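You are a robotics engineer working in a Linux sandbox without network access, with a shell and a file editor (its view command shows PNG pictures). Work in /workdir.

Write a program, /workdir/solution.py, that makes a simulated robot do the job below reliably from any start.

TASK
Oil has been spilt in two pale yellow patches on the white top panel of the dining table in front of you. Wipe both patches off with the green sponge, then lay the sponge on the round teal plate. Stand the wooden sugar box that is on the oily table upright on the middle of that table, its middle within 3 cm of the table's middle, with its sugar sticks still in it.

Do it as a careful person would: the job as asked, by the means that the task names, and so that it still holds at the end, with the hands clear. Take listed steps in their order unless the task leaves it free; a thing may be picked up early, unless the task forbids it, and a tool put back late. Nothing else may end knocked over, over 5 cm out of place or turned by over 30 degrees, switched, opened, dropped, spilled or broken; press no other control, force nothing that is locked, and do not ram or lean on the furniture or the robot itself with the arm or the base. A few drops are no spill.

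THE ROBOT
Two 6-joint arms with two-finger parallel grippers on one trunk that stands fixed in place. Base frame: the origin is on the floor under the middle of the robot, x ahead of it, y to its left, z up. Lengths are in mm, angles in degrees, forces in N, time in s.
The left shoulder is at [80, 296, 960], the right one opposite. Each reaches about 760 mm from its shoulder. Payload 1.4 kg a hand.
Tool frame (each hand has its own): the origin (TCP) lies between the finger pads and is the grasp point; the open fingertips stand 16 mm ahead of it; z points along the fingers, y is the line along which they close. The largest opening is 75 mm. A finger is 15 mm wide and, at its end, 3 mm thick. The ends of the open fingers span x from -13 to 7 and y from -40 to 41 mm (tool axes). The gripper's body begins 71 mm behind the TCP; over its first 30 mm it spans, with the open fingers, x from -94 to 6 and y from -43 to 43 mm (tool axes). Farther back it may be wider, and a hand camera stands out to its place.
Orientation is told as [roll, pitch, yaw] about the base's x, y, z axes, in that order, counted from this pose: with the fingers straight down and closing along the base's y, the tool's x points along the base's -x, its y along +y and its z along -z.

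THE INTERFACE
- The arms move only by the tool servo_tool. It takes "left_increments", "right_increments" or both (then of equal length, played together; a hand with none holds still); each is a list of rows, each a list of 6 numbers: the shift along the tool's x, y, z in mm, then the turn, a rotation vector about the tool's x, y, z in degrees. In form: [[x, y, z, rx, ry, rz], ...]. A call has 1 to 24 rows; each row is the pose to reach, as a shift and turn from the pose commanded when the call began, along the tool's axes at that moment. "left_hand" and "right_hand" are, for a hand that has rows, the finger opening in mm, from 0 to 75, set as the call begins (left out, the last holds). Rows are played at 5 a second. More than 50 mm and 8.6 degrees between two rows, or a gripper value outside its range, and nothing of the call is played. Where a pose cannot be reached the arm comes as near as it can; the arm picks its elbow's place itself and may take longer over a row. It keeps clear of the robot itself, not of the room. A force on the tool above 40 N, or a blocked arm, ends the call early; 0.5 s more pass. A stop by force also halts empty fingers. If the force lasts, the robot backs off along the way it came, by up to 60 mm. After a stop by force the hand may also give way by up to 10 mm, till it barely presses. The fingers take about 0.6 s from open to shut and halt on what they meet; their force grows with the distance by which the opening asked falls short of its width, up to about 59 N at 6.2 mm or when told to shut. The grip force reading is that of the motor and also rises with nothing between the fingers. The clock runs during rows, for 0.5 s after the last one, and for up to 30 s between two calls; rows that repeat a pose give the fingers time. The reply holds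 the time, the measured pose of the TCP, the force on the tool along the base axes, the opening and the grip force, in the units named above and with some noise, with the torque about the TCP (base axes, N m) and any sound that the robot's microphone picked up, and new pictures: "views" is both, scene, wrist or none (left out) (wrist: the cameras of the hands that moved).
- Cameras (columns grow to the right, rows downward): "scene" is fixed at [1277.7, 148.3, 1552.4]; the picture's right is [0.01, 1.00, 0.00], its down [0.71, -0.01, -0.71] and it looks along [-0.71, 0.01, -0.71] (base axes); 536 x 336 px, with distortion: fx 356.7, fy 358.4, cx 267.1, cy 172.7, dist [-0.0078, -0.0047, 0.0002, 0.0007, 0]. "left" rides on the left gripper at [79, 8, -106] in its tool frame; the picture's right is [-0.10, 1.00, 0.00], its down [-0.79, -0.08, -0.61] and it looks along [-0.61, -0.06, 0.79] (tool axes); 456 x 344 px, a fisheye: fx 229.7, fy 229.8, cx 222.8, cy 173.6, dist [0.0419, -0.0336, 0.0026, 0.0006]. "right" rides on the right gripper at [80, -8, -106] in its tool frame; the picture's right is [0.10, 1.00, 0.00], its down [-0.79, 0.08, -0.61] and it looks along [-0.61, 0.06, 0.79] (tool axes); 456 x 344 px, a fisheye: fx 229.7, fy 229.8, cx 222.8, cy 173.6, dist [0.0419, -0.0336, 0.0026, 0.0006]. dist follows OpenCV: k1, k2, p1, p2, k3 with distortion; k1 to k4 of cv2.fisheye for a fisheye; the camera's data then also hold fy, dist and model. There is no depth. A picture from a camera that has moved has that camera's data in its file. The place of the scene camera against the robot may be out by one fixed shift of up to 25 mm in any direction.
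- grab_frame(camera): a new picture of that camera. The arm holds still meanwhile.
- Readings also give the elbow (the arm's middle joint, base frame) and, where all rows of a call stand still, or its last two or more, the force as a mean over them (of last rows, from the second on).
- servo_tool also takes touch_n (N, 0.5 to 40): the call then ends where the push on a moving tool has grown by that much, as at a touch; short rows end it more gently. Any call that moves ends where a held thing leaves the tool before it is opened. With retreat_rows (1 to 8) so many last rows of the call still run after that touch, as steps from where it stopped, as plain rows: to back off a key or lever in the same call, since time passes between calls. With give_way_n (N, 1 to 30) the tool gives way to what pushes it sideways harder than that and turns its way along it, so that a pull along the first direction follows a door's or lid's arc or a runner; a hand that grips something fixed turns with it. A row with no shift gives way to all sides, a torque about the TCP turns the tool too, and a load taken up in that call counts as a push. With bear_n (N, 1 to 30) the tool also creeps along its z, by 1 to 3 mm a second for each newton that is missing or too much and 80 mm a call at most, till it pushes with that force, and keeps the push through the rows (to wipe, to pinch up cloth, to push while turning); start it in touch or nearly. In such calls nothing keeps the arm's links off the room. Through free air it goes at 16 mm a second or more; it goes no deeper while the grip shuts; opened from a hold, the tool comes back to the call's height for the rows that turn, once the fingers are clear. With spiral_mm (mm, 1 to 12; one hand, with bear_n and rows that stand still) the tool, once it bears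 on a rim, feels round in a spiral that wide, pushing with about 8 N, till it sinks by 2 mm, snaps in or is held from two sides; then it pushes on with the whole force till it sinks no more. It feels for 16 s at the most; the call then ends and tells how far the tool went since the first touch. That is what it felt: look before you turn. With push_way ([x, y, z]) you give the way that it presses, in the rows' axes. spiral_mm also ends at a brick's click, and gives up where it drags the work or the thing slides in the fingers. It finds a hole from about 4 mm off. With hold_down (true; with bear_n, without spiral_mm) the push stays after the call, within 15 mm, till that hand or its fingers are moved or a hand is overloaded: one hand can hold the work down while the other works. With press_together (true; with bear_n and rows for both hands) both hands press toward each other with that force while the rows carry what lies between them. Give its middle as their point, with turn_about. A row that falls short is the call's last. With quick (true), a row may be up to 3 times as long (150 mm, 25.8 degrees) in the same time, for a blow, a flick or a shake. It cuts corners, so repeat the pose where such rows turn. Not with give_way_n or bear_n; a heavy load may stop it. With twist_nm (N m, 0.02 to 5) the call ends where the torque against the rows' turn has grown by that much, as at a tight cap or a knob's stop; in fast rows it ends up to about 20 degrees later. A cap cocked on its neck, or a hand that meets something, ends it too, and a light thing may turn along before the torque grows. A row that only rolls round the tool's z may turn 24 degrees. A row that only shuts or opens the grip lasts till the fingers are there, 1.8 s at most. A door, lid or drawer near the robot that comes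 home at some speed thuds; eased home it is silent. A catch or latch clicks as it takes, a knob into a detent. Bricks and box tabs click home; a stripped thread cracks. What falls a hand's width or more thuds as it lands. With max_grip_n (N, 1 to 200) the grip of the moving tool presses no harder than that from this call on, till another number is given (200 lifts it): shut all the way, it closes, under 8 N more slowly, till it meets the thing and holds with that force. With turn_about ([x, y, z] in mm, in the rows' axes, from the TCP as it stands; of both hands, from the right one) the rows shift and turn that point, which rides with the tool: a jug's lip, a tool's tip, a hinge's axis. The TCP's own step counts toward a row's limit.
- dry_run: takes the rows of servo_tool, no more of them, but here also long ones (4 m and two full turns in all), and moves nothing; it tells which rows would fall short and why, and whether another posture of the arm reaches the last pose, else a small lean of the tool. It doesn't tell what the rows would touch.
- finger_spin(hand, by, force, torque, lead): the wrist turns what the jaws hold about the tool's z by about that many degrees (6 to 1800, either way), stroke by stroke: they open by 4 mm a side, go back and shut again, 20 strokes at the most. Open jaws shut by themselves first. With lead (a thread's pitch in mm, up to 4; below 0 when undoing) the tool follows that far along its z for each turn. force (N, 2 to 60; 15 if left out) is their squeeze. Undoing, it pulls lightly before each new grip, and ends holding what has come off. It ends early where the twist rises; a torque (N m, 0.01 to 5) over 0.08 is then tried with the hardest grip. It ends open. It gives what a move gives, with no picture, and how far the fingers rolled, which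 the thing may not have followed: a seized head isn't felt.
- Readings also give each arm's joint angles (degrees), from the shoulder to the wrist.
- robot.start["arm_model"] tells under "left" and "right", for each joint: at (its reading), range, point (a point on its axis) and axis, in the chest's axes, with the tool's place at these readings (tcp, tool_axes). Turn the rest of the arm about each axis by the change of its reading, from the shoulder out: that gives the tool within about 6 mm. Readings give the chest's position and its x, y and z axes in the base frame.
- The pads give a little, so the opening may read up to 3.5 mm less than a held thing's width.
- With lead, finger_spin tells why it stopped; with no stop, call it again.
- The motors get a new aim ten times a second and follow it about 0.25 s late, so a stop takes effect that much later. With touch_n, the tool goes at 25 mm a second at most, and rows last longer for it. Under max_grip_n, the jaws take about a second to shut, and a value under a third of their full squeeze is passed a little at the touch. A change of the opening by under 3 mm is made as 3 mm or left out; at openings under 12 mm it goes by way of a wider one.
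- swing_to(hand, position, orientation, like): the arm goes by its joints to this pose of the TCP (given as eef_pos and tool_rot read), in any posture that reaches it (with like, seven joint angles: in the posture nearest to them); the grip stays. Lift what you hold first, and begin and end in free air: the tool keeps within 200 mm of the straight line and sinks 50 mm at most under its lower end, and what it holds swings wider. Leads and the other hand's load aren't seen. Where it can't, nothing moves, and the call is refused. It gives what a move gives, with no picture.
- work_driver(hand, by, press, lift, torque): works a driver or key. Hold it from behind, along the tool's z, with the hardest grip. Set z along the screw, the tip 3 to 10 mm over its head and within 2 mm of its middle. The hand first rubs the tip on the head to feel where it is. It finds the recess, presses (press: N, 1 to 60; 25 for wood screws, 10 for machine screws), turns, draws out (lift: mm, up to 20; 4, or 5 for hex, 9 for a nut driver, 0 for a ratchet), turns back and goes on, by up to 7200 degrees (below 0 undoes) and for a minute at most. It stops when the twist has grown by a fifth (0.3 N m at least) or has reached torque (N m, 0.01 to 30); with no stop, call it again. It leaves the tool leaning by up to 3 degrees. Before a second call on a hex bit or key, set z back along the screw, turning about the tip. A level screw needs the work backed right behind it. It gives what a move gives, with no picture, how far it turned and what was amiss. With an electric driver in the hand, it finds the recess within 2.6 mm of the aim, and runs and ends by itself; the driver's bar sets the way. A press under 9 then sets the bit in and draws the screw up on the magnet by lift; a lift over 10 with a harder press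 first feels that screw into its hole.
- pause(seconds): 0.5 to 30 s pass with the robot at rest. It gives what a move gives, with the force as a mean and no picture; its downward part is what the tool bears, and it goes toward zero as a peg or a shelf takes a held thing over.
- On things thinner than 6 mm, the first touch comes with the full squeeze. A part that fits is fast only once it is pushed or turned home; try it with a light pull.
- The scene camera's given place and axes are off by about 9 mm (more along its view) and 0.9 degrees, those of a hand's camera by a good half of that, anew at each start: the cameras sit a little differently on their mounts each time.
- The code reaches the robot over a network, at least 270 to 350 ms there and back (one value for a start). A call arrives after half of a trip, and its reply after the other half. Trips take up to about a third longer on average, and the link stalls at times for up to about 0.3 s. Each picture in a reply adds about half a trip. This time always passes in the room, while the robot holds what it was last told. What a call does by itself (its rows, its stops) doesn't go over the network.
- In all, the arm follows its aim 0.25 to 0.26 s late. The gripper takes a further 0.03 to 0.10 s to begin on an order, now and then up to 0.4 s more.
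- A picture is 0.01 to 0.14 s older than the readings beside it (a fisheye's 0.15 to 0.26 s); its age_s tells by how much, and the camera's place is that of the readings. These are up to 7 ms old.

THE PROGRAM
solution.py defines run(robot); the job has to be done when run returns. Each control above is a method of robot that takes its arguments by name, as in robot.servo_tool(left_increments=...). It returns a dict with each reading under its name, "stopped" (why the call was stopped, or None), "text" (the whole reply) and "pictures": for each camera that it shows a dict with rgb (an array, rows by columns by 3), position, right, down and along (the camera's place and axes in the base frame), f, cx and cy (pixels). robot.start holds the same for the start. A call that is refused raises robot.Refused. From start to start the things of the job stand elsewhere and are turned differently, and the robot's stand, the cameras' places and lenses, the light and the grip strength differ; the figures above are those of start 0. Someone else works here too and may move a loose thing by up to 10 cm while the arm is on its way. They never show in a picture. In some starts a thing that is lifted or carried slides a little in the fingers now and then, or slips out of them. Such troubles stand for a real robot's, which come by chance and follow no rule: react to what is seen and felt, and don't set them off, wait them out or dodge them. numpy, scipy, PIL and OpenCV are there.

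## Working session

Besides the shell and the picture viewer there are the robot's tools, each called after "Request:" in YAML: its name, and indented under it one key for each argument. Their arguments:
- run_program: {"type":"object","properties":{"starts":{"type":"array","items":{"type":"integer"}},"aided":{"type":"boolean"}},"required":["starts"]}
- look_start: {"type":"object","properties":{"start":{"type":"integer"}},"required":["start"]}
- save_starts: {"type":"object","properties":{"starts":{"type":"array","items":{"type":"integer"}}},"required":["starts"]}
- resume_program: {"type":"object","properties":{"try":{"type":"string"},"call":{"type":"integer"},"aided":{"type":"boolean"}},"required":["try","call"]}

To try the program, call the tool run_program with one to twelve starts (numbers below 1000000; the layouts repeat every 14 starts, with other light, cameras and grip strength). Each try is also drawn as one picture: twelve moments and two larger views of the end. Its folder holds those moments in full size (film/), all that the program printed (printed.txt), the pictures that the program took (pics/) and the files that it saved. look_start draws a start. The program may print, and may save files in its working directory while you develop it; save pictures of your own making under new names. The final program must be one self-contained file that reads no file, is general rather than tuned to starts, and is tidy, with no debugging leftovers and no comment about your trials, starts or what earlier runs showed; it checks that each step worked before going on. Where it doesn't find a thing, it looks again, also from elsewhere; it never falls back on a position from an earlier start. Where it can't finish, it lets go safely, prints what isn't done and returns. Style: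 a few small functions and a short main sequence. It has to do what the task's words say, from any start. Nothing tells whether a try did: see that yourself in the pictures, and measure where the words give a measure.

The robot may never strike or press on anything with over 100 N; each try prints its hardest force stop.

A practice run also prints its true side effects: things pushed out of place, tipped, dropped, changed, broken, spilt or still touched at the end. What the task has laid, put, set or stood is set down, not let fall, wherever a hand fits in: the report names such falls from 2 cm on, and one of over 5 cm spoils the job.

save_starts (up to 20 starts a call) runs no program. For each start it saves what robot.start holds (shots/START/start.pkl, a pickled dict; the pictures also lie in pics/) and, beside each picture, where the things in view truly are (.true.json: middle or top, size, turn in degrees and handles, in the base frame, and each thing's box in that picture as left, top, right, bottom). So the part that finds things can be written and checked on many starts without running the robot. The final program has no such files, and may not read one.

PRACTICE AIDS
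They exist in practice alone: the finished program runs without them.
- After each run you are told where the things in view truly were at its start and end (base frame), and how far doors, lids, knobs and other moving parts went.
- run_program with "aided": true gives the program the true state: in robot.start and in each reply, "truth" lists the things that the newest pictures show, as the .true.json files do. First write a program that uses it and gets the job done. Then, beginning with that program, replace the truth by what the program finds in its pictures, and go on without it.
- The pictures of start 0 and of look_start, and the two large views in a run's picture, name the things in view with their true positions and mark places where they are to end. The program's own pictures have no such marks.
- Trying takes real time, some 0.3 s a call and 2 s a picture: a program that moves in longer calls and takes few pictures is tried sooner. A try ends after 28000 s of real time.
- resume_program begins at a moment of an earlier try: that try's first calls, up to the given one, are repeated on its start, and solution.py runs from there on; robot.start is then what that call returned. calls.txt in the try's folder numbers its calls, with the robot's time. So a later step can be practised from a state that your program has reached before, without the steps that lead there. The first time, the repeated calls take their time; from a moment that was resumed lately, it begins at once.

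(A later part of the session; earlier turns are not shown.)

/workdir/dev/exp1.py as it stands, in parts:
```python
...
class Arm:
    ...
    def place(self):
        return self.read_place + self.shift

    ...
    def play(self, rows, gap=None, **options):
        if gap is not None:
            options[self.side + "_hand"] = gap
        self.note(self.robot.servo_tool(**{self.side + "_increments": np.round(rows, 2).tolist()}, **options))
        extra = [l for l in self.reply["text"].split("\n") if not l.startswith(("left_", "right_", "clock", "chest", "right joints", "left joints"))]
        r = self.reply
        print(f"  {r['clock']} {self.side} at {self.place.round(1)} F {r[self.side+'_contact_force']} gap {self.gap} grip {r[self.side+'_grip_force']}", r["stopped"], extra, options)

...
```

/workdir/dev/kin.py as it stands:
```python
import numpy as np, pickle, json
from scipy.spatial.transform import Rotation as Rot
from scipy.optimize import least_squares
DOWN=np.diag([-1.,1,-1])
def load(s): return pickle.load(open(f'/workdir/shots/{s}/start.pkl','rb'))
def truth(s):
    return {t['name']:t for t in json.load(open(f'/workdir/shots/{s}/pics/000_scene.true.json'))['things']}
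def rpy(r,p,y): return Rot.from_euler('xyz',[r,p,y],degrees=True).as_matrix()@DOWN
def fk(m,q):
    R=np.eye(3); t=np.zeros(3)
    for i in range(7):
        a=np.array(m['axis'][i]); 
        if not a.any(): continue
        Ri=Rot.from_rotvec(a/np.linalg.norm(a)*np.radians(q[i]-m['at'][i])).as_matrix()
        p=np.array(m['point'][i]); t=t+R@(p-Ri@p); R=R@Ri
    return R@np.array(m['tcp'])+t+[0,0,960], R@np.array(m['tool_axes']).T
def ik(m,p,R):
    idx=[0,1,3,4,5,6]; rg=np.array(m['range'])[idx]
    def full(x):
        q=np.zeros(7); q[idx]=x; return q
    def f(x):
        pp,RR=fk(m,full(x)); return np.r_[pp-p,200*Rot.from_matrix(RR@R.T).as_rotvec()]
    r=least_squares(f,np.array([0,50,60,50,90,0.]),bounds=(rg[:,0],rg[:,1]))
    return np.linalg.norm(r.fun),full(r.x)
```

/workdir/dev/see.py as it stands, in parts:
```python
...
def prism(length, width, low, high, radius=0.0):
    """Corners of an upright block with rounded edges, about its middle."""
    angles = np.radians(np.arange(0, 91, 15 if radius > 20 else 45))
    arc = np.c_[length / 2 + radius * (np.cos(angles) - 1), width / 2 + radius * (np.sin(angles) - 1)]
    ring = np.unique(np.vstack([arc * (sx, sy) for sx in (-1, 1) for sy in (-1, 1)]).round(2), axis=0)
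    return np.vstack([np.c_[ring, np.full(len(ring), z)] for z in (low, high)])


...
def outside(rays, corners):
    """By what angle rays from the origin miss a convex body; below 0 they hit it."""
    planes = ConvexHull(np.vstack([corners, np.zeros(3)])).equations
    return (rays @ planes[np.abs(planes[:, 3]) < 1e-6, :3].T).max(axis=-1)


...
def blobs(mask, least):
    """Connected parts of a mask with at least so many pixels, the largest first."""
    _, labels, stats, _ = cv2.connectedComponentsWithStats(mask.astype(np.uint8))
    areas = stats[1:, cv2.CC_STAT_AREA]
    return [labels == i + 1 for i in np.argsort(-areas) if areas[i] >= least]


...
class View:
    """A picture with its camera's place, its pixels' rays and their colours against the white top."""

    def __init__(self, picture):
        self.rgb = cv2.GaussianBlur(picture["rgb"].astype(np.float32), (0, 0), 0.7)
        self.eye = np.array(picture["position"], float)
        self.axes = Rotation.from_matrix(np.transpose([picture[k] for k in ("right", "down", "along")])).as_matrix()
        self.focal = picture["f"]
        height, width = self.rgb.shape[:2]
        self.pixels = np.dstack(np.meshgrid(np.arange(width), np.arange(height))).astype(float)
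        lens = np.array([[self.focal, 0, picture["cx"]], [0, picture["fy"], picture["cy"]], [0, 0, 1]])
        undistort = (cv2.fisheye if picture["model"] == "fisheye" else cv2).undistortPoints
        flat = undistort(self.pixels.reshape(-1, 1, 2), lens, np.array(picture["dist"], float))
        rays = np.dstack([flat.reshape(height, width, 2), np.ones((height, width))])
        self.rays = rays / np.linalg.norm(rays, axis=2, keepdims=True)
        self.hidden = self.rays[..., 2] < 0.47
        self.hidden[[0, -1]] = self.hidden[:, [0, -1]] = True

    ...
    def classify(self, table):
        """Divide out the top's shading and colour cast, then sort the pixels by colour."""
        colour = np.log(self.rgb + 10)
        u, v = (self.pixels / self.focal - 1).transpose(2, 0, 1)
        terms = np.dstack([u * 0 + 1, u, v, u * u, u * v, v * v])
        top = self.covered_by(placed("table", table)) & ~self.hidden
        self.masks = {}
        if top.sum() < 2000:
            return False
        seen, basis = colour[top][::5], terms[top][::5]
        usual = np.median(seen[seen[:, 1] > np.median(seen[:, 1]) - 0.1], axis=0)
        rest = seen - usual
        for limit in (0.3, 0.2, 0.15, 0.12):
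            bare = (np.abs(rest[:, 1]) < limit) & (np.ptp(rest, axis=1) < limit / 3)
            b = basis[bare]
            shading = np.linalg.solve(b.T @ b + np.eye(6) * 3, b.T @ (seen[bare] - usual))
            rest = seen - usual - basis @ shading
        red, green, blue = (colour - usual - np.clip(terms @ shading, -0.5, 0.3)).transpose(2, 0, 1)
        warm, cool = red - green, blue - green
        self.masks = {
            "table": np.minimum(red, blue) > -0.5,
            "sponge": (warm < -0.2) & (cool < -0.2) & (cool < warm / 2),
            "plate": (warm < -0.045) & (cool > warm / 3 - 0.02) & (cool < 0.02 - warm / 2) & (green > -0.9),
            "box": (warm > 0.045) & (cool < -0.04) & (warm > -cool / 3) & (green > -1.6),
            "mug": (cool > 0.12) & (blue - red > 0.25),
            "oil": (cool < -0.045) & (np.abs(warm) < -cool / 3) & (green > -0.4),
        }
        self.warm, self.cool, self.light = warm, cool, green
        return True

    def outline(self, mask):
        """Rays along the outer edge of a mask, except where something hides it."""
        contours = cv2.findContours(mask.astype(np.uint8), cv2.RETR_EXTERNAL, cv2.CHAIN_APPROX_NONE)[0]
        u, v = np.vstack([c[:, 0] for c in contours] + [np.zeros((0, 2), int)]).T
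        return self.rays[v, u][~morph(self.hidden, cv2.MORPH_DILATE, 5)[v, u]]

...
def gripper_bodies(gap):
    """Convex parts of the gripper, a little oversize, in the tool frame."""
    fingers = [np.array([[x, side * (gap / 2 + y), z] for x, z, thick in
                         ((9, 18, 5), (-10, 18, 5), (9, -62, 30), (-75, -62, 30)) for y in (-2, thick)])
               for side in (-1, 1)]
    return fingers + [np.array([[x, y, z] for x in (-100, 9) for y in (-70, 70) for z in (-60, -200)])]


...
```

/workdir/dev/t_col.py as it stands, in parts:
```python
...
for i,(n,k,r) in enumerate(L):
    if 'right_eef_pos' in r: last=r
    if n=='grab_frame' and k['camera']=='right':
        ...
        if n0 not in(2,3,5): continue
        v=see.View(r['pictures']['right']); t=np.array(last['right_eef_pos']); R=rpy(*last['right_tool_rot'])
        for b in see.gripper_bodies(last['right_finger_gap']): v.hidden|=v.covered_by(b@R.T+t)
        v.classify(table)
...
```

View /workdir/dev/m1.png

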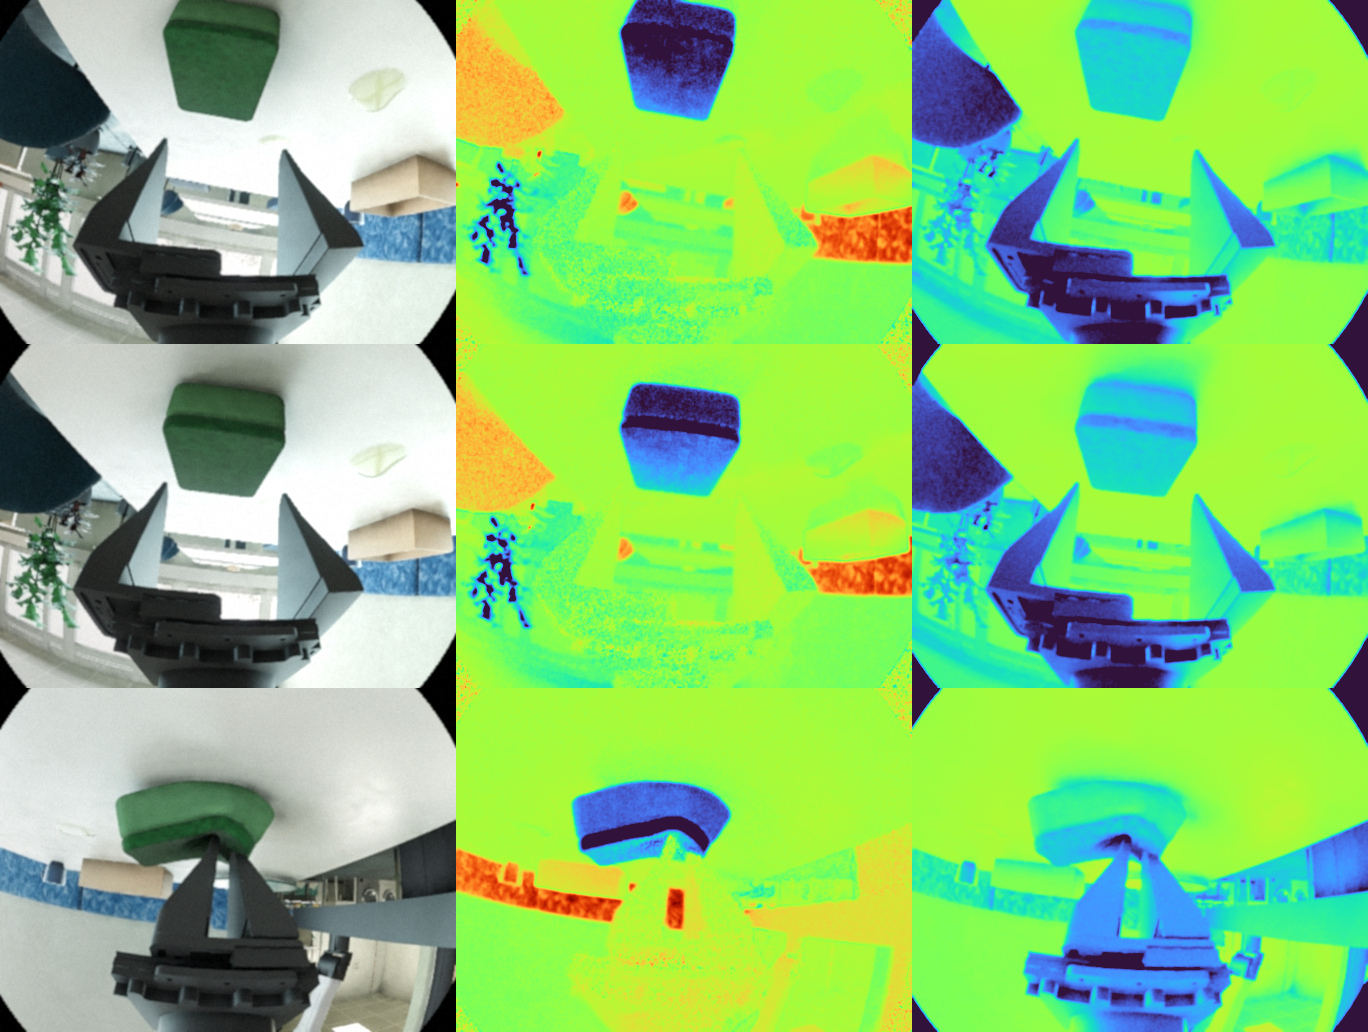

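```bash
cd /workdir/dev; cp see.py see_old.py; cat > prog.py <<'E'
"""Wipe the oil off the table, lay the sponge on the plate and stand the sugar box in the middle.

Lengths are in mm, angles in degrees. The pose of a thing is (x, y, z of its foot, yaw) in the base frame.
"""
import cv2
import numpy as np
from scipy.spatial import ConvexHull
from scipy.spatial.transform import Rotation

TOP = 750.0
UP = np.array([0.0, 0.0, 1.0])
PITCHES = (15, 20, 25, 30, 34, 38)
SPONGE_GRIP = np.array([-8.0, 0.0, 27.0])
PLATE_WELL = 7.0
OPEN_TIPS = np.array([[6.0, -39.0, 15.0], [6.0, 39.0, 15.0]])


class Setback(Exception):
    """A step did not work out."""


# ---------------------------------------------------------------- geometry

def turn(vector):
    return Rotation.from_rotvec(vector, degrees=True).as_matrix()


def tool_axes(roll, pitch, yaw):
    return Rotation.from_euler("xyz", [roll, pitch, yaw], degrees=True).as_matrix() @ np.diag([-1.0, 1.0, -1.0])


def spot(pose, offset):
    """Points that are given in a thing's own axes, in the base frame."""
    return pose[:3] + np.asarray(offset, float) @ turn(UP * pose[3]).T


def apart(a, b):
    return np.linalg.norm(a[:2] - b[:2])


def prism(length, width, low, high, radius=0.0):
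    """Corners of an upright block with rounded edges, about its middle."""
    angles = np.radians(np.arange(0, 91, 15 if radius > 20 else 45))
    arc = np.c_[length / 2 + radius * (np.cos(angles) - 1), width / 2 + radius * (np.sin(angles) - 1)]
    ring = np.unique(np.vstack([arc * (sx, sy) for sx in (-1, 1) for sy in (-1, 1)]).round(2), axis=0)
    return np.vstack([np.c_[ring, np.full(len(ring), z)] for z in (low, high)])


SHAPES = {
    "table": prism(690, 680, -24, 0),
    "sponge": prism(90, 60, 1, 32, 7),
    "plate": np.vstack([prism(190, 190, 14, 16, 95), prism(170, 170, 0, 1, 85)]),
    "box": prism(170, 110, 0, 55),
    "mug": prism(56, 56, 0, 55, 28),
}


def corners(name, pose):
    return spot(pose, SHAPES[name])


def gripper_parts(gap):
    """Convex parts of the gripper, a little oversize, in the tool frame."""
    sections = ((9, 18, 5), (-10, 18, 5), (9, -62, 30), (-75, -62, 30))
    fingers = [np.array([[x, side * (gap / 2 + y), z] for x, z, thick in sections for y in (-2, thick)])
               for side in (-1, 1)]
    return fingers + [np.array([[x, y, z] for x in (-100, 9) for y in (-70, 70) for z in (-60, -200)])]


def clearance(points, body):
    """How far the points keep from a convex body, seen from above."""
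    edges = ConvexHull(body[:, :2]).equations
    return (points[:, :2] @ edges[:, :2].T + edges[:, 2]).max(axis=1)


def miss_angle(rays, body):
    """By what angle rays from the origin miss a convex body; below 0 they hit it."""
    planes = ConvexHull(np.vstack([body, np.zeros(3)])).equations
    return (rays @ planes[np.abs(planes[:, 3]) < 1e-6, :3].T).max(axis=-1)


def robust_fit(errors, spread, widest):
    """Parameters (expected within spread of zero) that null most of the errors."""
    spread = np.array(spread, float)
    x, unit = np.zeros(len(spread)), np.eye(len(spread))
    for scale in np.geomspace(widest, 1.5, 14).tolist() + [1.5] * 3:
        e = errors(x * spread)
        slope = np.array([errors((x + 0.01 * d) * spread) - e for d in unit]) / 0.01
        weighted = slope / (1 + (e / scale) ** 2) ** 2 / (2 * scale) ** 2
        x -= np.linalg.solve(weighted @ slope.T + unit, weighted @ e + x)
    return x * spread


# ---------------------------------------------------------------- seeing

def blobs(mask, least):
    """Connected parts of a mask with at least so many pixels, the largest first."""
    _, labels, stats, _ = cv2.connectedComponentsWithStats(mask.astype(np.uint8))
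    areas = stats[1:, cv2.CC_STAT_AREA]
    return [labels == i + 1 for i in np.argsort(-areas) if areas[i] >= least]


def morph(mask, operation, size):
    kernel = cv2.getStructuringElement(cv2.MORPH_ELLIPSE, (size, size))
    return cv2.morphologyEx(mask.astype(np.uint8), operation, kernel) > 0


class View:
    """A picture with its camera's place, its pixels' rays and their colours against the white top."""

    def __init__(self, picture):
        self.rgb = cv2.GaussianBlur(picture["rgb"].astype(np.float32), (0, 0), 0.7)
        self.eye = np.array(picture["position"], float)
        self.axes = Rotation.from_matrix(np.transpose([picture[k] for k in ("right", "down", "along")])).as_matrix()
        self.focal = picture["f"]
        self.pivot, self.doubt = self.eye, (0, 0, 0)
        height, width = self.rgb.shape[:2]
        self.pixels = np.dstack(np.meshgrid(np.arange(width), np.arange(height))).astype(float)
        lens = np.array([[self.focal, 0, picture["cx"]], [0, picture["fy"], picture["cy"]], [0, 0, 1]])
        undistort = (cv2.fisheye if picture["model"] == "fisheye" else cv2).undistortPoints
        flat = undistort(self.pixels.reshape(-1, 1, 2), lens, np.array(picture["dist"], float))
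        rays = np.dstack([flat.reshape(height, width, 2), np.ones((height, width))])
        self.rays = rays / np.linalg.norm(rays, axis=2, keepdims=True)
        self.hidden = self.rays[..., 2] < 0.47
        self.hidden[[0, -1]] = self.hidden[:, [0, -1]] = True

    def misfit(self, rays, body, tilt=np.zeros(3)):
        """Pixels by which rays miss a body, with the camera tilted about its pivot."""
        local = ((body - self.pivot) @ turn(tilt) + self.pivot - self.eye) @ self.axes
        return miss_angle(rays, local) * self.focal + 0.5

    def covered_by(self, body, margin=0.5):
        return self.misfit(self.rays, body) < margin

    def on_plane(self, mask, z=TOP):
        """Where the rays of these pixels meet a level plane."""
        rays = self.rays[mask] @ self.axes.T
        return self.eye[:2] + rays[:, :2] * ((z - self.eye[2]) / np.minimum(rays[:, 2:], -0.01))

    def outline(self, mask):
        """Rays along the outer edge of a mask, except where something hides it."""
        contours = cv2.findContours(mask.astype(np.uint8), cv2.RETR_EXTERNAL, cv2.CHAIN_APPROX_NONE)[0]
        u, v = np.vstack([c[:, 0] for c in contours] + [np.zeros((0, 2), int)]).T
        return self.rays[v, u][~morph(self.hidden, cv2.MORPH_DILATE, 5)[v, u]]

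    def classify(self, table):
        """Divide out the top's shading and colour cast, then sort the pixels by colour."""
        self.table = table
        self.top = self.covered_by(corners("table", table)) & ~self.hidden
        if self.top.sum() < 2000:
            raise Setback("the table is out of view")
        colour = np.log(self.rgb + 10)
        u, v = (self.pixels / self.focal - 1).transpose(2, 0, 1)
        terms = np.dstack([u * 0 + 1, u, v, u * u, u * v, v * v])
        seen, basis = colour[self.top][::5], terms[self.top][::5]
        usual = np.median(seen[seen[:, 1] > np.median(seen[:, 1]) - 0.1], axis=0)
        rest = seen - usual
        for limit in (0.3, 0.2, 0.15, 0.12):
            bare = (np.abs(rest[:, 1]) < limit) & (np.ptp(rest, axis=1) < limit / 3)
            b = basis[bare]
            shading = np.linalg.solve(b.T @ b + np.eye(6) * 3, b.T @ (seen[bare] - usual))
            rest = seen - usual - basis @ shading
        red, green, blue = (colour - usual - np.clip(terms @ shading, -0.5, 0.3)).transpose(2, 0, 1)
        warm, cool = red - green, blue - green
        self.masks = {
            "table": np.minimum(red, blue) > -0.5,
            "sponge": (warm < -0.15) & (cool < -0.11) & (cool < 0.4 * warm),
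            "plate": (warm < -0.045) & (cool > warm / 3 - 0.02) & (cool < 0.02 - warm / 2) & (green > -0.9),
            "box": (warm > 0.045) & (cool < -0.04) & (warm > -cool / 3) & (green > -1.6),
            "mug": (cool > 0.12) & (blue - red > 0.25),
            "oil": (cool < -0.045) & (np.abs(warm) < -cool / 3) & (green > -0.4),
        }
        self.warm, self.cool, self.light = warm, cool, green

    def find_table(self):
        """Pose of the table; the camera's given place and axes are corrected so that its outline fits."""
        dim = self.rgb.min(axis=2)
        white = dim > 0.7 * np.percentile(dim, 90)
        cells = np.arange(-100, 1400, 10), np.arange(-800, 800, 10)
        votes = np.histogram2d(*self.on_plane(np.ones_like(white)).T, cells, weights=white.ravel() - 0.5)[0]
        score = cv2.blur(np.sign(votes), (68, 69), borderType=cv2.BORDER_CONSTANT)
        i, j = np.unravel_index(score.argmax(), score.shape)
        table = np.array([cells[0][i], cells[1][j], TOP, 0.0])
        self.classify(table)
        white = morph(self.masks["table"] & ~self.hidden, cv2.MORPH_OPEN, 5)
        edge = self.outline(sum((part for part in blobs(white, 300) if (part & self.top).sum() > 300), white * 0))
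        x = robust_fit(lambda x: self.misfit(edge, corners("table", table + x[:4]), x[4:]),
                       [100, 100, 15, 10, 0.6, 0.6, 0.6], 20)
        self.eye, self.axes = self.eye - UP * x[2], turn(x[4:]) @ self.axes
        return table + x[:4] - [0, 0, x[2], 0]

    def fit(self, name, part, start):
        """Score from 0 to 1 and pose of the thing whose shape best explains a blob."""
        rays = self.outline(part)
        misfit = lambda x, rays=rays: self.misfit(rays, corners(name, start + x[:4]), np.r_[x[4:6], 0]) - x[6]
        x = robust_fit(misfit, [60, 60, self.doubt[0], 30, *self.doubt[1:], 0.7], 15)
        shape = (misfit(x, self.rays) < 0.5) & ~self.hidden
        return (shape & part).sum() / (shape | part).sum() * np.mean(1 / (1 + (misfit(x) / 3) ** 2)), start + x[:4]

    def find(self, name, least=0.4):
        """Pose of a thing on the table, or None."""
        mask = morph(self.masks[name] & ~self.hidden, cv2.MORPH_OPEN, 2 if name == "box" else 3)
        fits = [(least, None)]
        for part in blobs(morph(mask, cv2.MORPH_CLOSE, 5), 60):
            middle = np.median(self.on_plane(part, TOP + SHAPES[name][:, 2].max() / 2), axis=0)
            if len(self.outline(part)) >= 20 and clearance(middle[None], corners("table", self.table))[0] < 0:
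                yaws = (0, 45, 90, -45) if name in ("sponge", "box") else (0,)
                fits += [self.fit(name, part, np.r_[middle, TOP, yaw]) for yaw in yaws]
        return max(fits, key=lambda fit: fit[0])[1]

    def find_oil(self, things):
        """The yellow patches on the top, each as the points that it covers, the largest first."""
        mask = self.masks["oil"] & self.top & self.covered_by(corners("table", self.table), -3)
        for name, pose in things.items():
            mask &= ~self.covered_by(corners(name, pose), 4)
        return [self.on_plane(part) for part in blobs(morph(mask, cv2.MORPH_OPEN, 3), 12)]

    def mount_error(self, place, axes):
        """How far a hand camera sits from its given place (tool frame), judged by the open fingertips; or None."""
        green, seen = self.rgb[..., 1], []
        for tip in OPEN_TIPS:
            way = (place + axes @ tip - self.eye) @ self.axes
            near = self.rays @ way > np.cos(0.09) * np.linalg.norm(way)
            dark = near & (green < 0.55 * np.percentile(green[near], 80))
            if dark.sum() < 20:
                return None
            apex = dark & (self.pixels[..., 1] < np.nonzero(dark)[0].min() + 3)
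            if not 4 <= apex.sum() <= 21 or (morph(apex, cv2.MORPH_DILATE, 5) & ~near).any():
                return None
            seen.append(axes.T @ self.axes @ self.rays[apex].mean(axis=0))
        across = [np.eye(3) - np.outer(ray, ray) / (ray @ ray) for ray in seen]
        eye = np.linalg.solve(sum(across), sum(a @ tip for a, tip in zip(across, OPEN_TIPS)))
        return eye - axes.T @ (self.eye - place)


class Room:
    """Where the table and the things on it are, by the scene camera."""

    def __init__(self, robot):
        self.robot, self.things = robot, {}
        view = View(robot.start["pictures"]["scene"])
        self.table = view.find_table()
        self.eye, self.axes = view.eye, view.axes
        self.look(robot.start)
        self.oil = self.view.find_oil(self.things)[:2]

    def look(self, reply=None):
        """Take note of the things that a new picture shows, and return those."""
        self.view = View((reply or self.robot.grab_frame(camera="scene"))["pictures"]["scene"])
        self.view.eye, self.view.axes = self.eye, self.axes
        self.view.classify(self.table)
        seen = {name: self.view.find(name, 0.3) for name in ("sponge", "plate", "box", "mug")}
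        seen = {name: pose for name, pose in seen.items() if pose is not None}
        self.things.update(seen)
        return seen

    def shift(self, by):
        """Take out the scene camera's offset against the robot."""
        self.eye, self.table = self.eye + np.r_[by, 0], self.table + np.r_[by, 0, 0]
        self.things = {name: pose + np.r_[by, 0, 0] for name, pose in self.things.items()}
        self.oil = [patch + by for patch in self.oil]


# ---------------------------------------------------------------- moving

class Arm:
    def __init__(self, robot, side):
        self.robot, self.side, self.sign = robot, side, 1 if side == "left" else -1
        self.shoulder = np.array([80.0, 296.0 * self.sign, 960.0])
        self.mounts, self.load = [], None
        self.note(robot.start)

    def note(self, reply):
        self.reply = reply
        self.place = np.array(reply[self.side + "_eef_pos"], float)
        self.axes = tool_axes(*reply[self.side + "_tool_rot"])
        self.gap = reply[self.side + "_finger_gap"]

    def heading(self, place):
        return np.degrees(np.arctan2(place[1] - self.shoulder[1], place[0] - self.shoulder[0]))

    def reaches(self, place, pitch, yaw):
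        wrist = place + tool_axes(0, -pitch, yaw) @ [-43, 0, -240]
        return np.linalg.norm(wrist - self.shoulder) < 500

    def play(self, rows, gap=None, **options):
        if gap is not None:
            options[self.side + "_hand"] = gap
        self.note(self.robot.servo_tool(**{self.side + "_increments": np.round(rows, 2).tolist()}, **options))
        if self.reply["stopped"]:
            raise Setback(self.reply["stopped"])

    def hold_still(self, rows, **options):
        self.play(np.zeros((rows, 6)), **options)

    def move(self, place, pitch, yaw, within=np.inf, step=25):
        """Go straight to a pose; as the soft joints fall short, go on by what is left till it is within so much."""
        axes = tool_axes(0, -pitch, yaw)
        for _ in range(5):
            shift, spin = self.axes.T @ (place - self.place), Rotation.from_matrix(self.axes.T @ axes).as_rotvec(True)
            count = int(np.clip(np.ceil(max(np.linalg.norm(shift) / step, np.linalg.norm(spin) / 6)), 1, 24))
            self.play(np.linspace(0, np.r_[shift, spin], count + 1)[1:])
            if np.linalg.norm(self.place - place) < within:
                return

    def rest(self):
        self.move(np.array([290.0, 400.0 * self.sign, 980.0]), 0, 0, step=40)

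    def look(self, table):
        self.hold_still(1, views="wrist")
        view = View(self.reply["pictures"][self.side])
        mount = view.mount_error(self.place, self.axes) if self.gap > 74 else None
        if mount is not None:
            self.mounts.append(mount)
        view.eye = view.eye + self.axes @ np.median(self.mounts or [np.zeros(3)], axis=0)
        view.pivot, view.doubt = self.place, (4, 2.5, 2.5)
        for part in gripper_parts(self.gap):
            view.hidden |= view.covered_by(part @ self.axes.T + self.place)
        view.classify(table)
        return view


def facing(pose, heading):
    """The same pose of an oblong thing, with its yaw nearest to a heading."""
    return np.r_[pose[:3], heading + (pose[3] - heading + 90) % 180 - 90]


def take(arm, room, name, grip, pitch, opening):
    pose = facing(room.things[name], arm.heading(room.things[name]))
    arm.move(spot(pose, grip + [-20, 0, 120]), 10, pose[3], step=35)
    rough = facing(arm.look(room.table).find(name), pose[3])
    seen = room.look()[name]
    pose = rough
    for _ in range(4):
        hover = spot(pose, grip + [-30, 0, 42])
        arm.move(hover, pitch, pose[3], within=4)
        pose = facing(arm.look(room.table).find(name), pose[3])
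        if apart(spot(pose, grip + [-30, 0, 42]), arm.place) < 5:
            break
    room.look()
    if name == "sponge":
        room.shift(pose[:2] - seen[:2])
    arm.hold_still(1, gap=opening)
    arm.move(spot(pose, grip + [-8, 0, 12]), pitch, pose[3], within=3, step=10)
    arm.move(spot(pose, grip), pitch, pose[3], within=3, step=6)
    arm.look(room.table).find(name)
    arm.hold_still(8, gap=0, max_grip_n=15 if name == "sponge" else 200)
    arm.look(room.table)
    arm.load, arm.pitch, arm.yaw = name, pitch, pose[3]
    arm.grip = turn(UP * pose[3]).T @ (arm.place - pose[:3]) * [1, 0 if name == "sponge" else 1, 1]
    arm.floor = pose[2]
    carry(arm, pose, 30, step=8)
    arm.look(room.table)
    return pose


def carry(arm, pose, height, within=5, step=15):
    arm.pose = pose
    arm.move(spot(np.r_[pose[:2], arm.floor + height, pose[3]], arm.grip), arm.pitch, pose[3], within, step)


def wipe(arm, room, patch, force):
    pose = np.r_[patch.mean(axis=0), TOP, arm.heading(patch.mean(axis=0))]
    ends = [np.r_[spot(pose, [x, y, 0]), pose[3]] for x, y in ((0, -32), (0, 32), (0, -32), (0, 32))]
    carry(arm, ends[0], 30)
    carry(arm, ends[0], 0, within=4, step=8)
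    axes = arm.axes
    press = dict(bear_n=force, push_way=(axes.T @ -UP).round(3).tolist())
    arm.hold_still(10, **press)
    for end in ends[1:]:
        for _ in range(3):
            left = (spot(end, arm.grip) - arm.place) * [1, 1, 0]
            if np.linalg.norm(left) < 7:
                break
            arm.play(np.linspace(0, np.r_[axes.T @ left, 0, 0, 0], int(np.linalg.norm(left) / 10) + 2)[1:], **press)
        arm.look(room.table)
        room.robot.grab_frame(camera="scene")
    carry(arm, ends[-1], 30, step=10)


def set_down(arm, pose, height, opening=75):
    carry(arm, pose, 30, within=4)
    carry(arm, pose, height, within=3, step=5)
    arm.hold_still(6, gap=opening)
    arm.load = None
    arm.move(arm.place + turn(UP * pose[3]) @ [-25, 0, 60], arm.pitch, pose[3], step=10)
    arm.move(arm.place + UP * 70, arm.pitch, pose[3])


def run(robot):
    room, left, right = Room(robot), Arm(robot, "left"), Arm(robot, "right")
    left.look(room.table)
    left.rest()
    far = max((patch.mean(axis=0) for patch in room.oil), key=lambda p: apart(p, right.shoulder))
    ok = lambda arm, p, pitch: arm.reaches(spot(np.r_[p[:2], TOP, arm.heading(p)], SPONGE_GRIP), pitch, arm.heading(p))
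    goals = [far] + [room.things["plate"]] * int(ok(right, room.things["plate"], 38))
    pitch = next((p for p in PITCHES if all(ok(right, g, p - 3) for g in goals)), 38)
    start = take(right, room, "sponge", SPONGE_GRIP, pitch, 75)
    patches = sorted(room.oil, key=lambda patch: -patch[:, 0].mean())
    wipe(right, room, patches[0], 3)
    wipe(right, room, patches[1], 5)
    carry(right, start, 30)
    room.look()
    print("oil left", [(len(p), p.mean(axis=0).round()) for p in room.view.find_oil(room.things)])
    arm, plate = right, room.things["plate"]
    if not ok(right, plate, pitch):
        set_down(right, np.r_[patches[1].mean(axis=0), TOP, 0], 0)
        right.rest()
        room.look()
        arm = left
        take(left, room, "sponge", SPONGE_GRIP, 20, 75)
    else:
        carry(right, np.r_[patches[1].mean(axis=0), TOP, right.heading(patches[1].mean(axis=0))], 30)
    plate = room.things["plate"]
    set_down(arm, np.r_[plate[:3], arm.heading(plate)], PLATE_WELL)
    right.rest()
    room.look()
    box, goal = facing(room.things["box"], 0), np.r_[room.table[:3], 0]
    options = [(np.array([-x, 52.5, 40]), p) for p in PITCHES for x in (15, 40)]
    grip, pitch = next((g, p) for g, p in options if all(left.reaches(spot(q, g), p - 3, q[3]) for q in (box, goal)))
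    take(left, room, "box", grip, pitch, 45)
    set_down(left, goal, 0, 45)
    left.hold_still(3, gap=75)
    left.look(room.table).find("box")
    left.rest()
    print("end", {k: (v - room.table).round(1) for k, v in room.look().items()})
E
cat > rec.py <<'E'


# ---------------------------------------------------------------- recorder (development only)
import pickle as _pickle, traceback as _tb
np.set_printoptions(suppress=True, linewidth=170)
_run, _find, _fit, _play, _look, _rlook, _shift = run, View.find, View.fit, Arm.play, Arm.look, Room.look, Room.shift
_LOG = []


def _f(self, name, *a, **k):
    self._best = 0
    pose = _find(self, name, *a, **k)
    if any(self.doubt):
        print(f"    [{len(_LOG) - 1}] wrist {name} {None if pose is None else pose.round(1)} score {self._best:.2f}")
    else:
        self._txt = getattr(self, "_txt", "") + f" {name} {None if pose is None else pose[[0, 1, 3]].round().astype(int)} {self._best:.2f}"
    return pose


def _g(self, *a, **k):
    r = _fit(self, *a, **k)
    self._best = max(getattr(self, "_best", 0), r[0])
    return r


def _p(self, rows, gap=None, **o):
    try:
        _play(self, rows, gap, **o)
    finally:
        r, s = self.reply, self.side
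        extra = [l for l in r["text"].split("\n") if not l.startswith(("left_", "right_", "clock", "chest", "right joints", "left joints", "truth"))]
        o.pop("push_way", None)
        print(f"  {len(_LOG) - 1} t{r['clock']} {s[0]} n{len(rows)} {self.place} {r[s + '_tool_rot']} F{r[s + '_contact_force']} gap {self.gap} {r[s + '_grip_force']}N", gap if gap is not None else "", o or "", [e[:200] for e in extra] or "")


def _l(self, *a, **k):
    n = len(self.mounts)
    v = _look(self, *a, **k)
    if len(self.mounts) > n:
        print("    mount", self.mounts[-1].round(1))
    return v


def _rl(self, *a, **k):
    seen = _rlook(self, *a, **k)
    print(f"    [{len(_LOG) - 1}] scene", getattr(self.view, "_txt", ""))
    return seen


def _s(self, by):
    _shift(self, by)
    print("    shift", by.round(1), "table", self.table.round(1), "oil", [p.mean(0).round() for p in self.oil])


View.find, View.fit, Arm.play, Arm.look, Room.look, Room.shift = _f, _g, _p, _l, _rl, _s


class _Rec:
    def __init__(self, robot):
        self._r, self.start, self.Refused = robot, robot.start, robot.Refused
        _LOG.append(("start", {}, robot.start))

    def __getattr__(self, name):
        def call(**kw):
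            reply = getattr(self._r, name)(**kw)
            _LOG.append((name, kw, reply))
            return reply
        return call


def run(robot):
    _LOG.clear()
    try:
        _run(_Rec(robot))
    except Exception:
        print(_tb.format_exc())
    finally:
        _pickle.dump(_LOG, open("log.pkl", "wb"))
E
cat > t_room.py <<'E'
from geo import *
import prog,time
class R: pass
E={k:[] for k in('sponge','plate','box')}
for s in range(60):
    r=R(); r.start=load(s); T=truth(s); t0=time.time(); room=prog.Room(r)
    true=np.r_[T["first dining table"]["top"][:2],750,0]; o=f'{s} {(room.table-true).round(1)}'
    loc=lambda p:(prog.turn([0,0,-room.table[3]])@np.r_[p[:2]-room.table[:2],0])[:2]
    for k,n in (('sponge','sponge'),('plate','teal plate'),('box','wooden sugar box')):
        if k not in room.things: o+=f' {k} NONE'; continue
        e=loc(room.things[k])-(np.array(T[n]['centre'][:2])-true[:2]); E[k].append(e); o+=f' {k} {e.round().astype(int)}'
    o+=' mug' if 'mug' in room.things else ' NOMUG'
    o+=str([(len(p),loc(p.mean(0)).round().astype(int).tolist()) for p in room.view.find_oil(room.things)])
    print(o,round(time.time()-t0,1))
for k in E: print(k,np.mean(E[k],0).round(1),np.std(E[k],0).round(1),np.abs(E[k]).max(0).round(1))
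E
python t_room.py
```

```text
0 [26.8  3.4  0.  -0. ] sponge [-4  0] plate [-3  0] box [1 1] mug[(217, [-11, -110]), (169, [-162, -63])] 0.9
1 [ 8.2  0.6  0.  -0.2] sponge [1 1] plate [ 0 -2] box [ 5 -1] mug[(255, [-8, -109]), (192, [-159, -61])] 0.9
2 [ 0.5  2.5  0.  -0.7] sponge [-1  0] plate [ 1 -1] box [-3  6] mug[(131, [-8, -110]), (130, [-160, -63]), (31, [124, 186])] 0.9
3 [16.3 11.7  0.  -0.2] sponge [0 0] plate [ 2 -3] box [ 4 -4] mug[(250, [-9, -110]), (194, [-159, -61])] 0.8
4 [19.4 -1.8  0.   0.4] sponge [1 0] plate [3 1] box [2 2] mug[(146, [-8, -111]), (128, [-159, -63]), (39, [58, 225])] 0.8
5 [-4.   8.9  0.  -0.6] sponge [1 0] plate [ 1 -1] box [5 3] mug[(152, [-7, -110]), (131, [-158, -62])] 0.8
6 [ 9.4  3.9  0.  -0.2] sponge [-2  1] plate NONE box [ 3 -1] mug[(408, [-10, -109]), (313, [-160, -61])] 0.7
7 [ 5.4  7.9  0.  -0.1] sponge [0 0] plate [ 1 -1] box [3 2] mug[(171, [-7, -110]), (145, [-158, -63]), (41, [114, 199])] 0.9
8 [12.5  2.8  0.  -0.4] sponge [-2  0] plate [2 0] box [15  1] mug[(244, [-11, -111]), (190, [-161, -62]), (13, [-176, -144])] 0.9
9 [ -7.7 -10.5   0.    0.2] sponge [ 0 -1] plate [-1 -3] box [ 2 -5] mug[(260, [-7, -111]), (253, [-161, -62])] 0.9
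10 [-8.   4.3  0.   0.2] sponge [1 1] plate [ 1 -1] box [ 5 -1] mug[(295, [-7, -109]), (230, [-159, -61])] 0.8
11 [18.6 -0.6  0.  -0.5] sponge [0 1] plate [2 1] box [-3  4] mug[(116, [-160, -62]), (116, [-8, -110])] 0.8
12 [1.3 9.9 0.  0.2] sponge [1 1] plate [-2 -1] box [2 0] mug[(288, [-8, -110]), (212, [-159, -61])] 0.9
13 [-23.7 -10.    0.    0.7] sponge [2 1] plate [5 0] box [3 1] mug[(171, [-7, -111]), (141, [-159, -63])] 0.8
14 [1.9 0.7 0.  0.3] sponge [-3  1] plate [-1 -2] box [ 3 -1] mug[(372, [-9, -110]), (287, [-160, -61])] 0.9
15 [ -9.5 -18.7   0.    0.9] sponge [-1  0] plate [  4 -13] box [ 0 -2] mug[(247, [-10, -109]), (192, [-160, -62])] 0.8
16 [-9.9  6.7  0.  -0.7] sponge [1 0] plate [ 4 -1] box [4 0] mug[(274, [-7, -110]), (218, [-159, -62])] 0.8
17 [-7.5 10.2  0.  -0.1] sponge [1 0] plate [ 2 -1] box [4 0] mug[(247, [-7, -110]), (200, [-159, -62]), (18, [-168, -145])] 0.8
18 [ 4.  -0.   0.  -0.3] sponge [-1  0] plate [ 1 -4] box [ 2 -3] mug[(369, [-160, -62]), (363, [-8, -111])] 0.8
19 [ -7.2 -12.    0.    0.4] sponge [0 1] plate [ 1 -1] box [ 4 -1] mug[(335, [-8, -109]), (269, [-159, -61])] 0.8
20 [-7.8  9.9  0.   0.8] sponge [-1  0] plate [ 0 -1] box [ 3 -1] mug[(363, [-8, -110]), (279, [-159, -61])] 0.8
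21 [-21.3 -17.4   0.    0.8] sponge [1 0] plate [0 0] box [ 4 -1] mug[(357, [-7, -110]), (277, [-159, -62])] 0.8
22 [-7.2 10.3  0.   0.1] sponge [1 0] plate [ 3 -1] box [3 0] mug[(132, [-7, -111]), (118, [-159, -63])] 0.8
23 [10.9 -5.4  0.  -0. ] sponge [1 0] plate [1 0] box [2 2] mug[(147, [-7, -111]), (134, [-160, -63])] 0.8
24 [  9.5 -15.3   0.    0.7] sponge [1 0] plate [ 4 -1] box [3 2] mug[(179, [-7, -110]), (151, [-159, -63])] 0.8
25 [-3.6 -3.2  0.  -0. ] sponge [-3  0] plate [ 4 -2] box [4 1] mug[(296, [-8, -110]), (222, [-159, -62])] 0.8
26 [-11.2 -10.6   0.    0.4] sponge [ 0 -1] plate [ 1 -7] box [ 5 -4] mug[(151, [-8, -110]), (127, [-160, -61])] 0.8
27 [-2.7  3.3  0.  -0. ] sponge [-1 -1] plate [-5 -5] box [ 2 -6] mug[(246, [-161, -64]), (227, [-8, -112])] 0.8
28 [ 7.2  0.5  0.  -0.4] sponge [0 0] plate [ 1 -6] box [ 1 -3] mug[(339, [-160, -63]), (308, [-10, -114])] 0.8
29 [ 4.4  5.4  0.  -0.4] sponge [0 1] plate [0 3] box [-4  4] mug[(204, [-160, -62]), (174, [-8, -110])] 0.7
30 [-7.  -1.3  0.   0.4] sponge [0 0] plate [4 0] box [5 2] mug[(151, [-7, -110]), (135, [-159, -63])] 0.8
31 [10.6  1.6  0.  -0.2] sponge [0 1] plate [ 3 -1] box [ 6 -2] mug[(299, [-8, -108]), (222, [-159, -61]), (86, [132, 226])] 0.7
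32 [ -7.7 -15.9   0.    0.7] sponge [0 0] plate [ 2 -1] box [4 1] mug[(220, [-7, -110]), (181, [-159, -62])] 0.7
33 [-14.3   3.1   0.    0.4] sponge [0 0] plate [ 3 -1] box [3 1] mug[(310, [-8, -110]), (248, [-159, -62])] 0.7
34 [-3.5 10.   0.  -0. ] sponge [-1 -1] plate [-2 -5] box [ 2 -6] mug[(257, [-161, -63]), (240, [-9, -111])] 0.8
35 [ 1.5 12.8  0.  -0.2] sponge [-1  0] plate [ 1 -1] box [3 1] mug[(291, [-8, -110]), (238, [-160, -62])] 0.7
36 [ 3.2 -1.3  0.   0.1] sponge [0 1] plate [ 1 -3] box [ 5 -1] mug[(248, [-8, -110]), (198, [-159, -61])] 0.7
37 [ 9.9 -1.   0.   0. ] sponge [0 0] plate [-1 -2] box [ 3 -2] mug[(293, [-10, -109]), (243, [-160, -62])] 0.9
38 [-9.4 -9.1  0.   0. ] sponge [0 0] plate [-3 -3] box [ 0 -5] mug[(308, [-160, -62]), (297, [-8, -111])] 0.9
39 [ 9.3  3.6  0.  -0.2] sponge [-4  0] plate [1 1] box [2 2] mug[(136, [-9, -111]), (117, [-160, -62]), (55, [-7, 201])] 0.8
40 [21.1 12.9  0.  -0.3] sponge [0 0] plate [ 2 -7] box [ 3 -3] mug[(231, [-10, -110]), (189, [-161, -62])] 0.9
41 [ 0.7 26.5  0.  -1.2] sponge [1 0] plate [ 1 -2] box [ 5 -1] mug[(270, [-7, -110]), (211, [-159, -62])] 0.8
42 [-2.6  7.   0.  -0.9] sponge [-4  1] plate [ 3 -3] box [1 1] mug[(306, [-8, -109]), (234, [-160, -61])] 0.8
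43 [ 8.5 -1.3  0.  -0.2] sponge [0 0] plate [ 1 -1] box [1 0] mug[(322, [-9, -110]), (242, [-161, -62]), (37, [-157, -147])] 0.8
44 [0.5 6.9 0.  0.2] sponge [ 0 -2] plate [-3 -5] box [ 0 -5] mug[(167, [-165, -63]), (60, [2, -115])] 1.0
45 [-3.6  5.   0.  -0.2] sponge [0 0] plate [ 2 -3] box [ 3 -6] mug[(256, [-10, -110]), (214, [-160, -61])] 0.8
46 [13.5  9.9  0.  -0.3] sponge [0 2] plate [1 1] box [-3  4] mug[(125, [-8, -110]), (115, [-160, -62])] 0.8
47 [20.2 -5.5  0.   0.3] sponge [-1  0] plate [ 1 -3] box [ 2 -3] mug[(304, [-11, -110]), (241, [-160, -62])] 0.8
48 [-9.6 14.1  0.  -1.3] sponge [ 0 -1] plate [-1  1] box [4 3] mug[(168, [-8, -111]), (140, [-159, -62])] 0.8
49 [ 0.6 -8.5  0.   0.6] sponge [0 0] plate [1 0] box [4 2] mug[(225, [-8, -110]), (181, [-159, -62]), (27, [-158, -144]), (13, [61, 203])] 0.8
50 [ 3.1 -6.   0.   0.6] sponge [0 1] plate [ 3 -1] box [4 0] mug[(272, [-8, -109]), (209, [-160, -61])] 0.9
51 [  1.9 -11.2   0.   -0.9] sponge [0 2] plate NONE box [4 0] mug[(293, [-8, -108]), (236, [-159, -61])] 0.6
52 [-7.6  5.7  0.  -0.4] sponge [0 1] plate [ 1 -5] box [3 0] mug[(311, [-7, -109]), (240, [-159, -61])] 0.8
53 [ 5.  21.1  0.  -0.3] sponge [0 2] plate [0 0] box [-4  1] mug[(115, [-10, -111]), (113, [-160, -62])] 0.8
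54 [0.3 0.4 0.  0.2] sponge [3 0] plate [-10   0] box [4 2] mug[(148, [-6, -111]), (128, [-158, -63])] 0.8
55 [ -2.  -12.2   0.    0.4] sponge [0 1] plate [3 1] box [2 1] mug[(145, [-8, -110]), (125, [-160, -62])] 0.8
56 [-5.4 -1.3  0.   0.1] sponge [-3  0] plate [2 1] box [0 5] mug[(110, [-160, -62]), (108, [-7, -110])] 0.9
57 [ 8.5 19.1  0.  -0.2] sponge [-1 -1] plate [ 0 -4] box [ 2 -6] mug[(245, [-8, -111]), (238, [-161, -63])] 0.8
58 [ 10.6 -12.9   0.    0.4] sponge [-2 -1] plate [ 6 -3] box [ 0 -4] mug[(253, [-10, -111]), (230, [-160, -63])] 0.9
59 [ 6.4 -8.9  0.   0.6] sponge [ 0 -1] plate [2 0] box [6 1] mug[(205, [-7, -110]), (161, [-159, -63]), (19, [131, 230])] 0.8
sponge [-0.3  0.1] [1.3 0.7] [4.3 1.7]
plate [ 1.  -1.7] [2.5 2.6] [10.3 12.8]
box [ 2.7 -0.3] [2.8 2.8] [15.4  6.4]
```

```bash
cd /workdir; cat dev/prog.py dev/rec.py > solution.py
```

```text
(no output)
```

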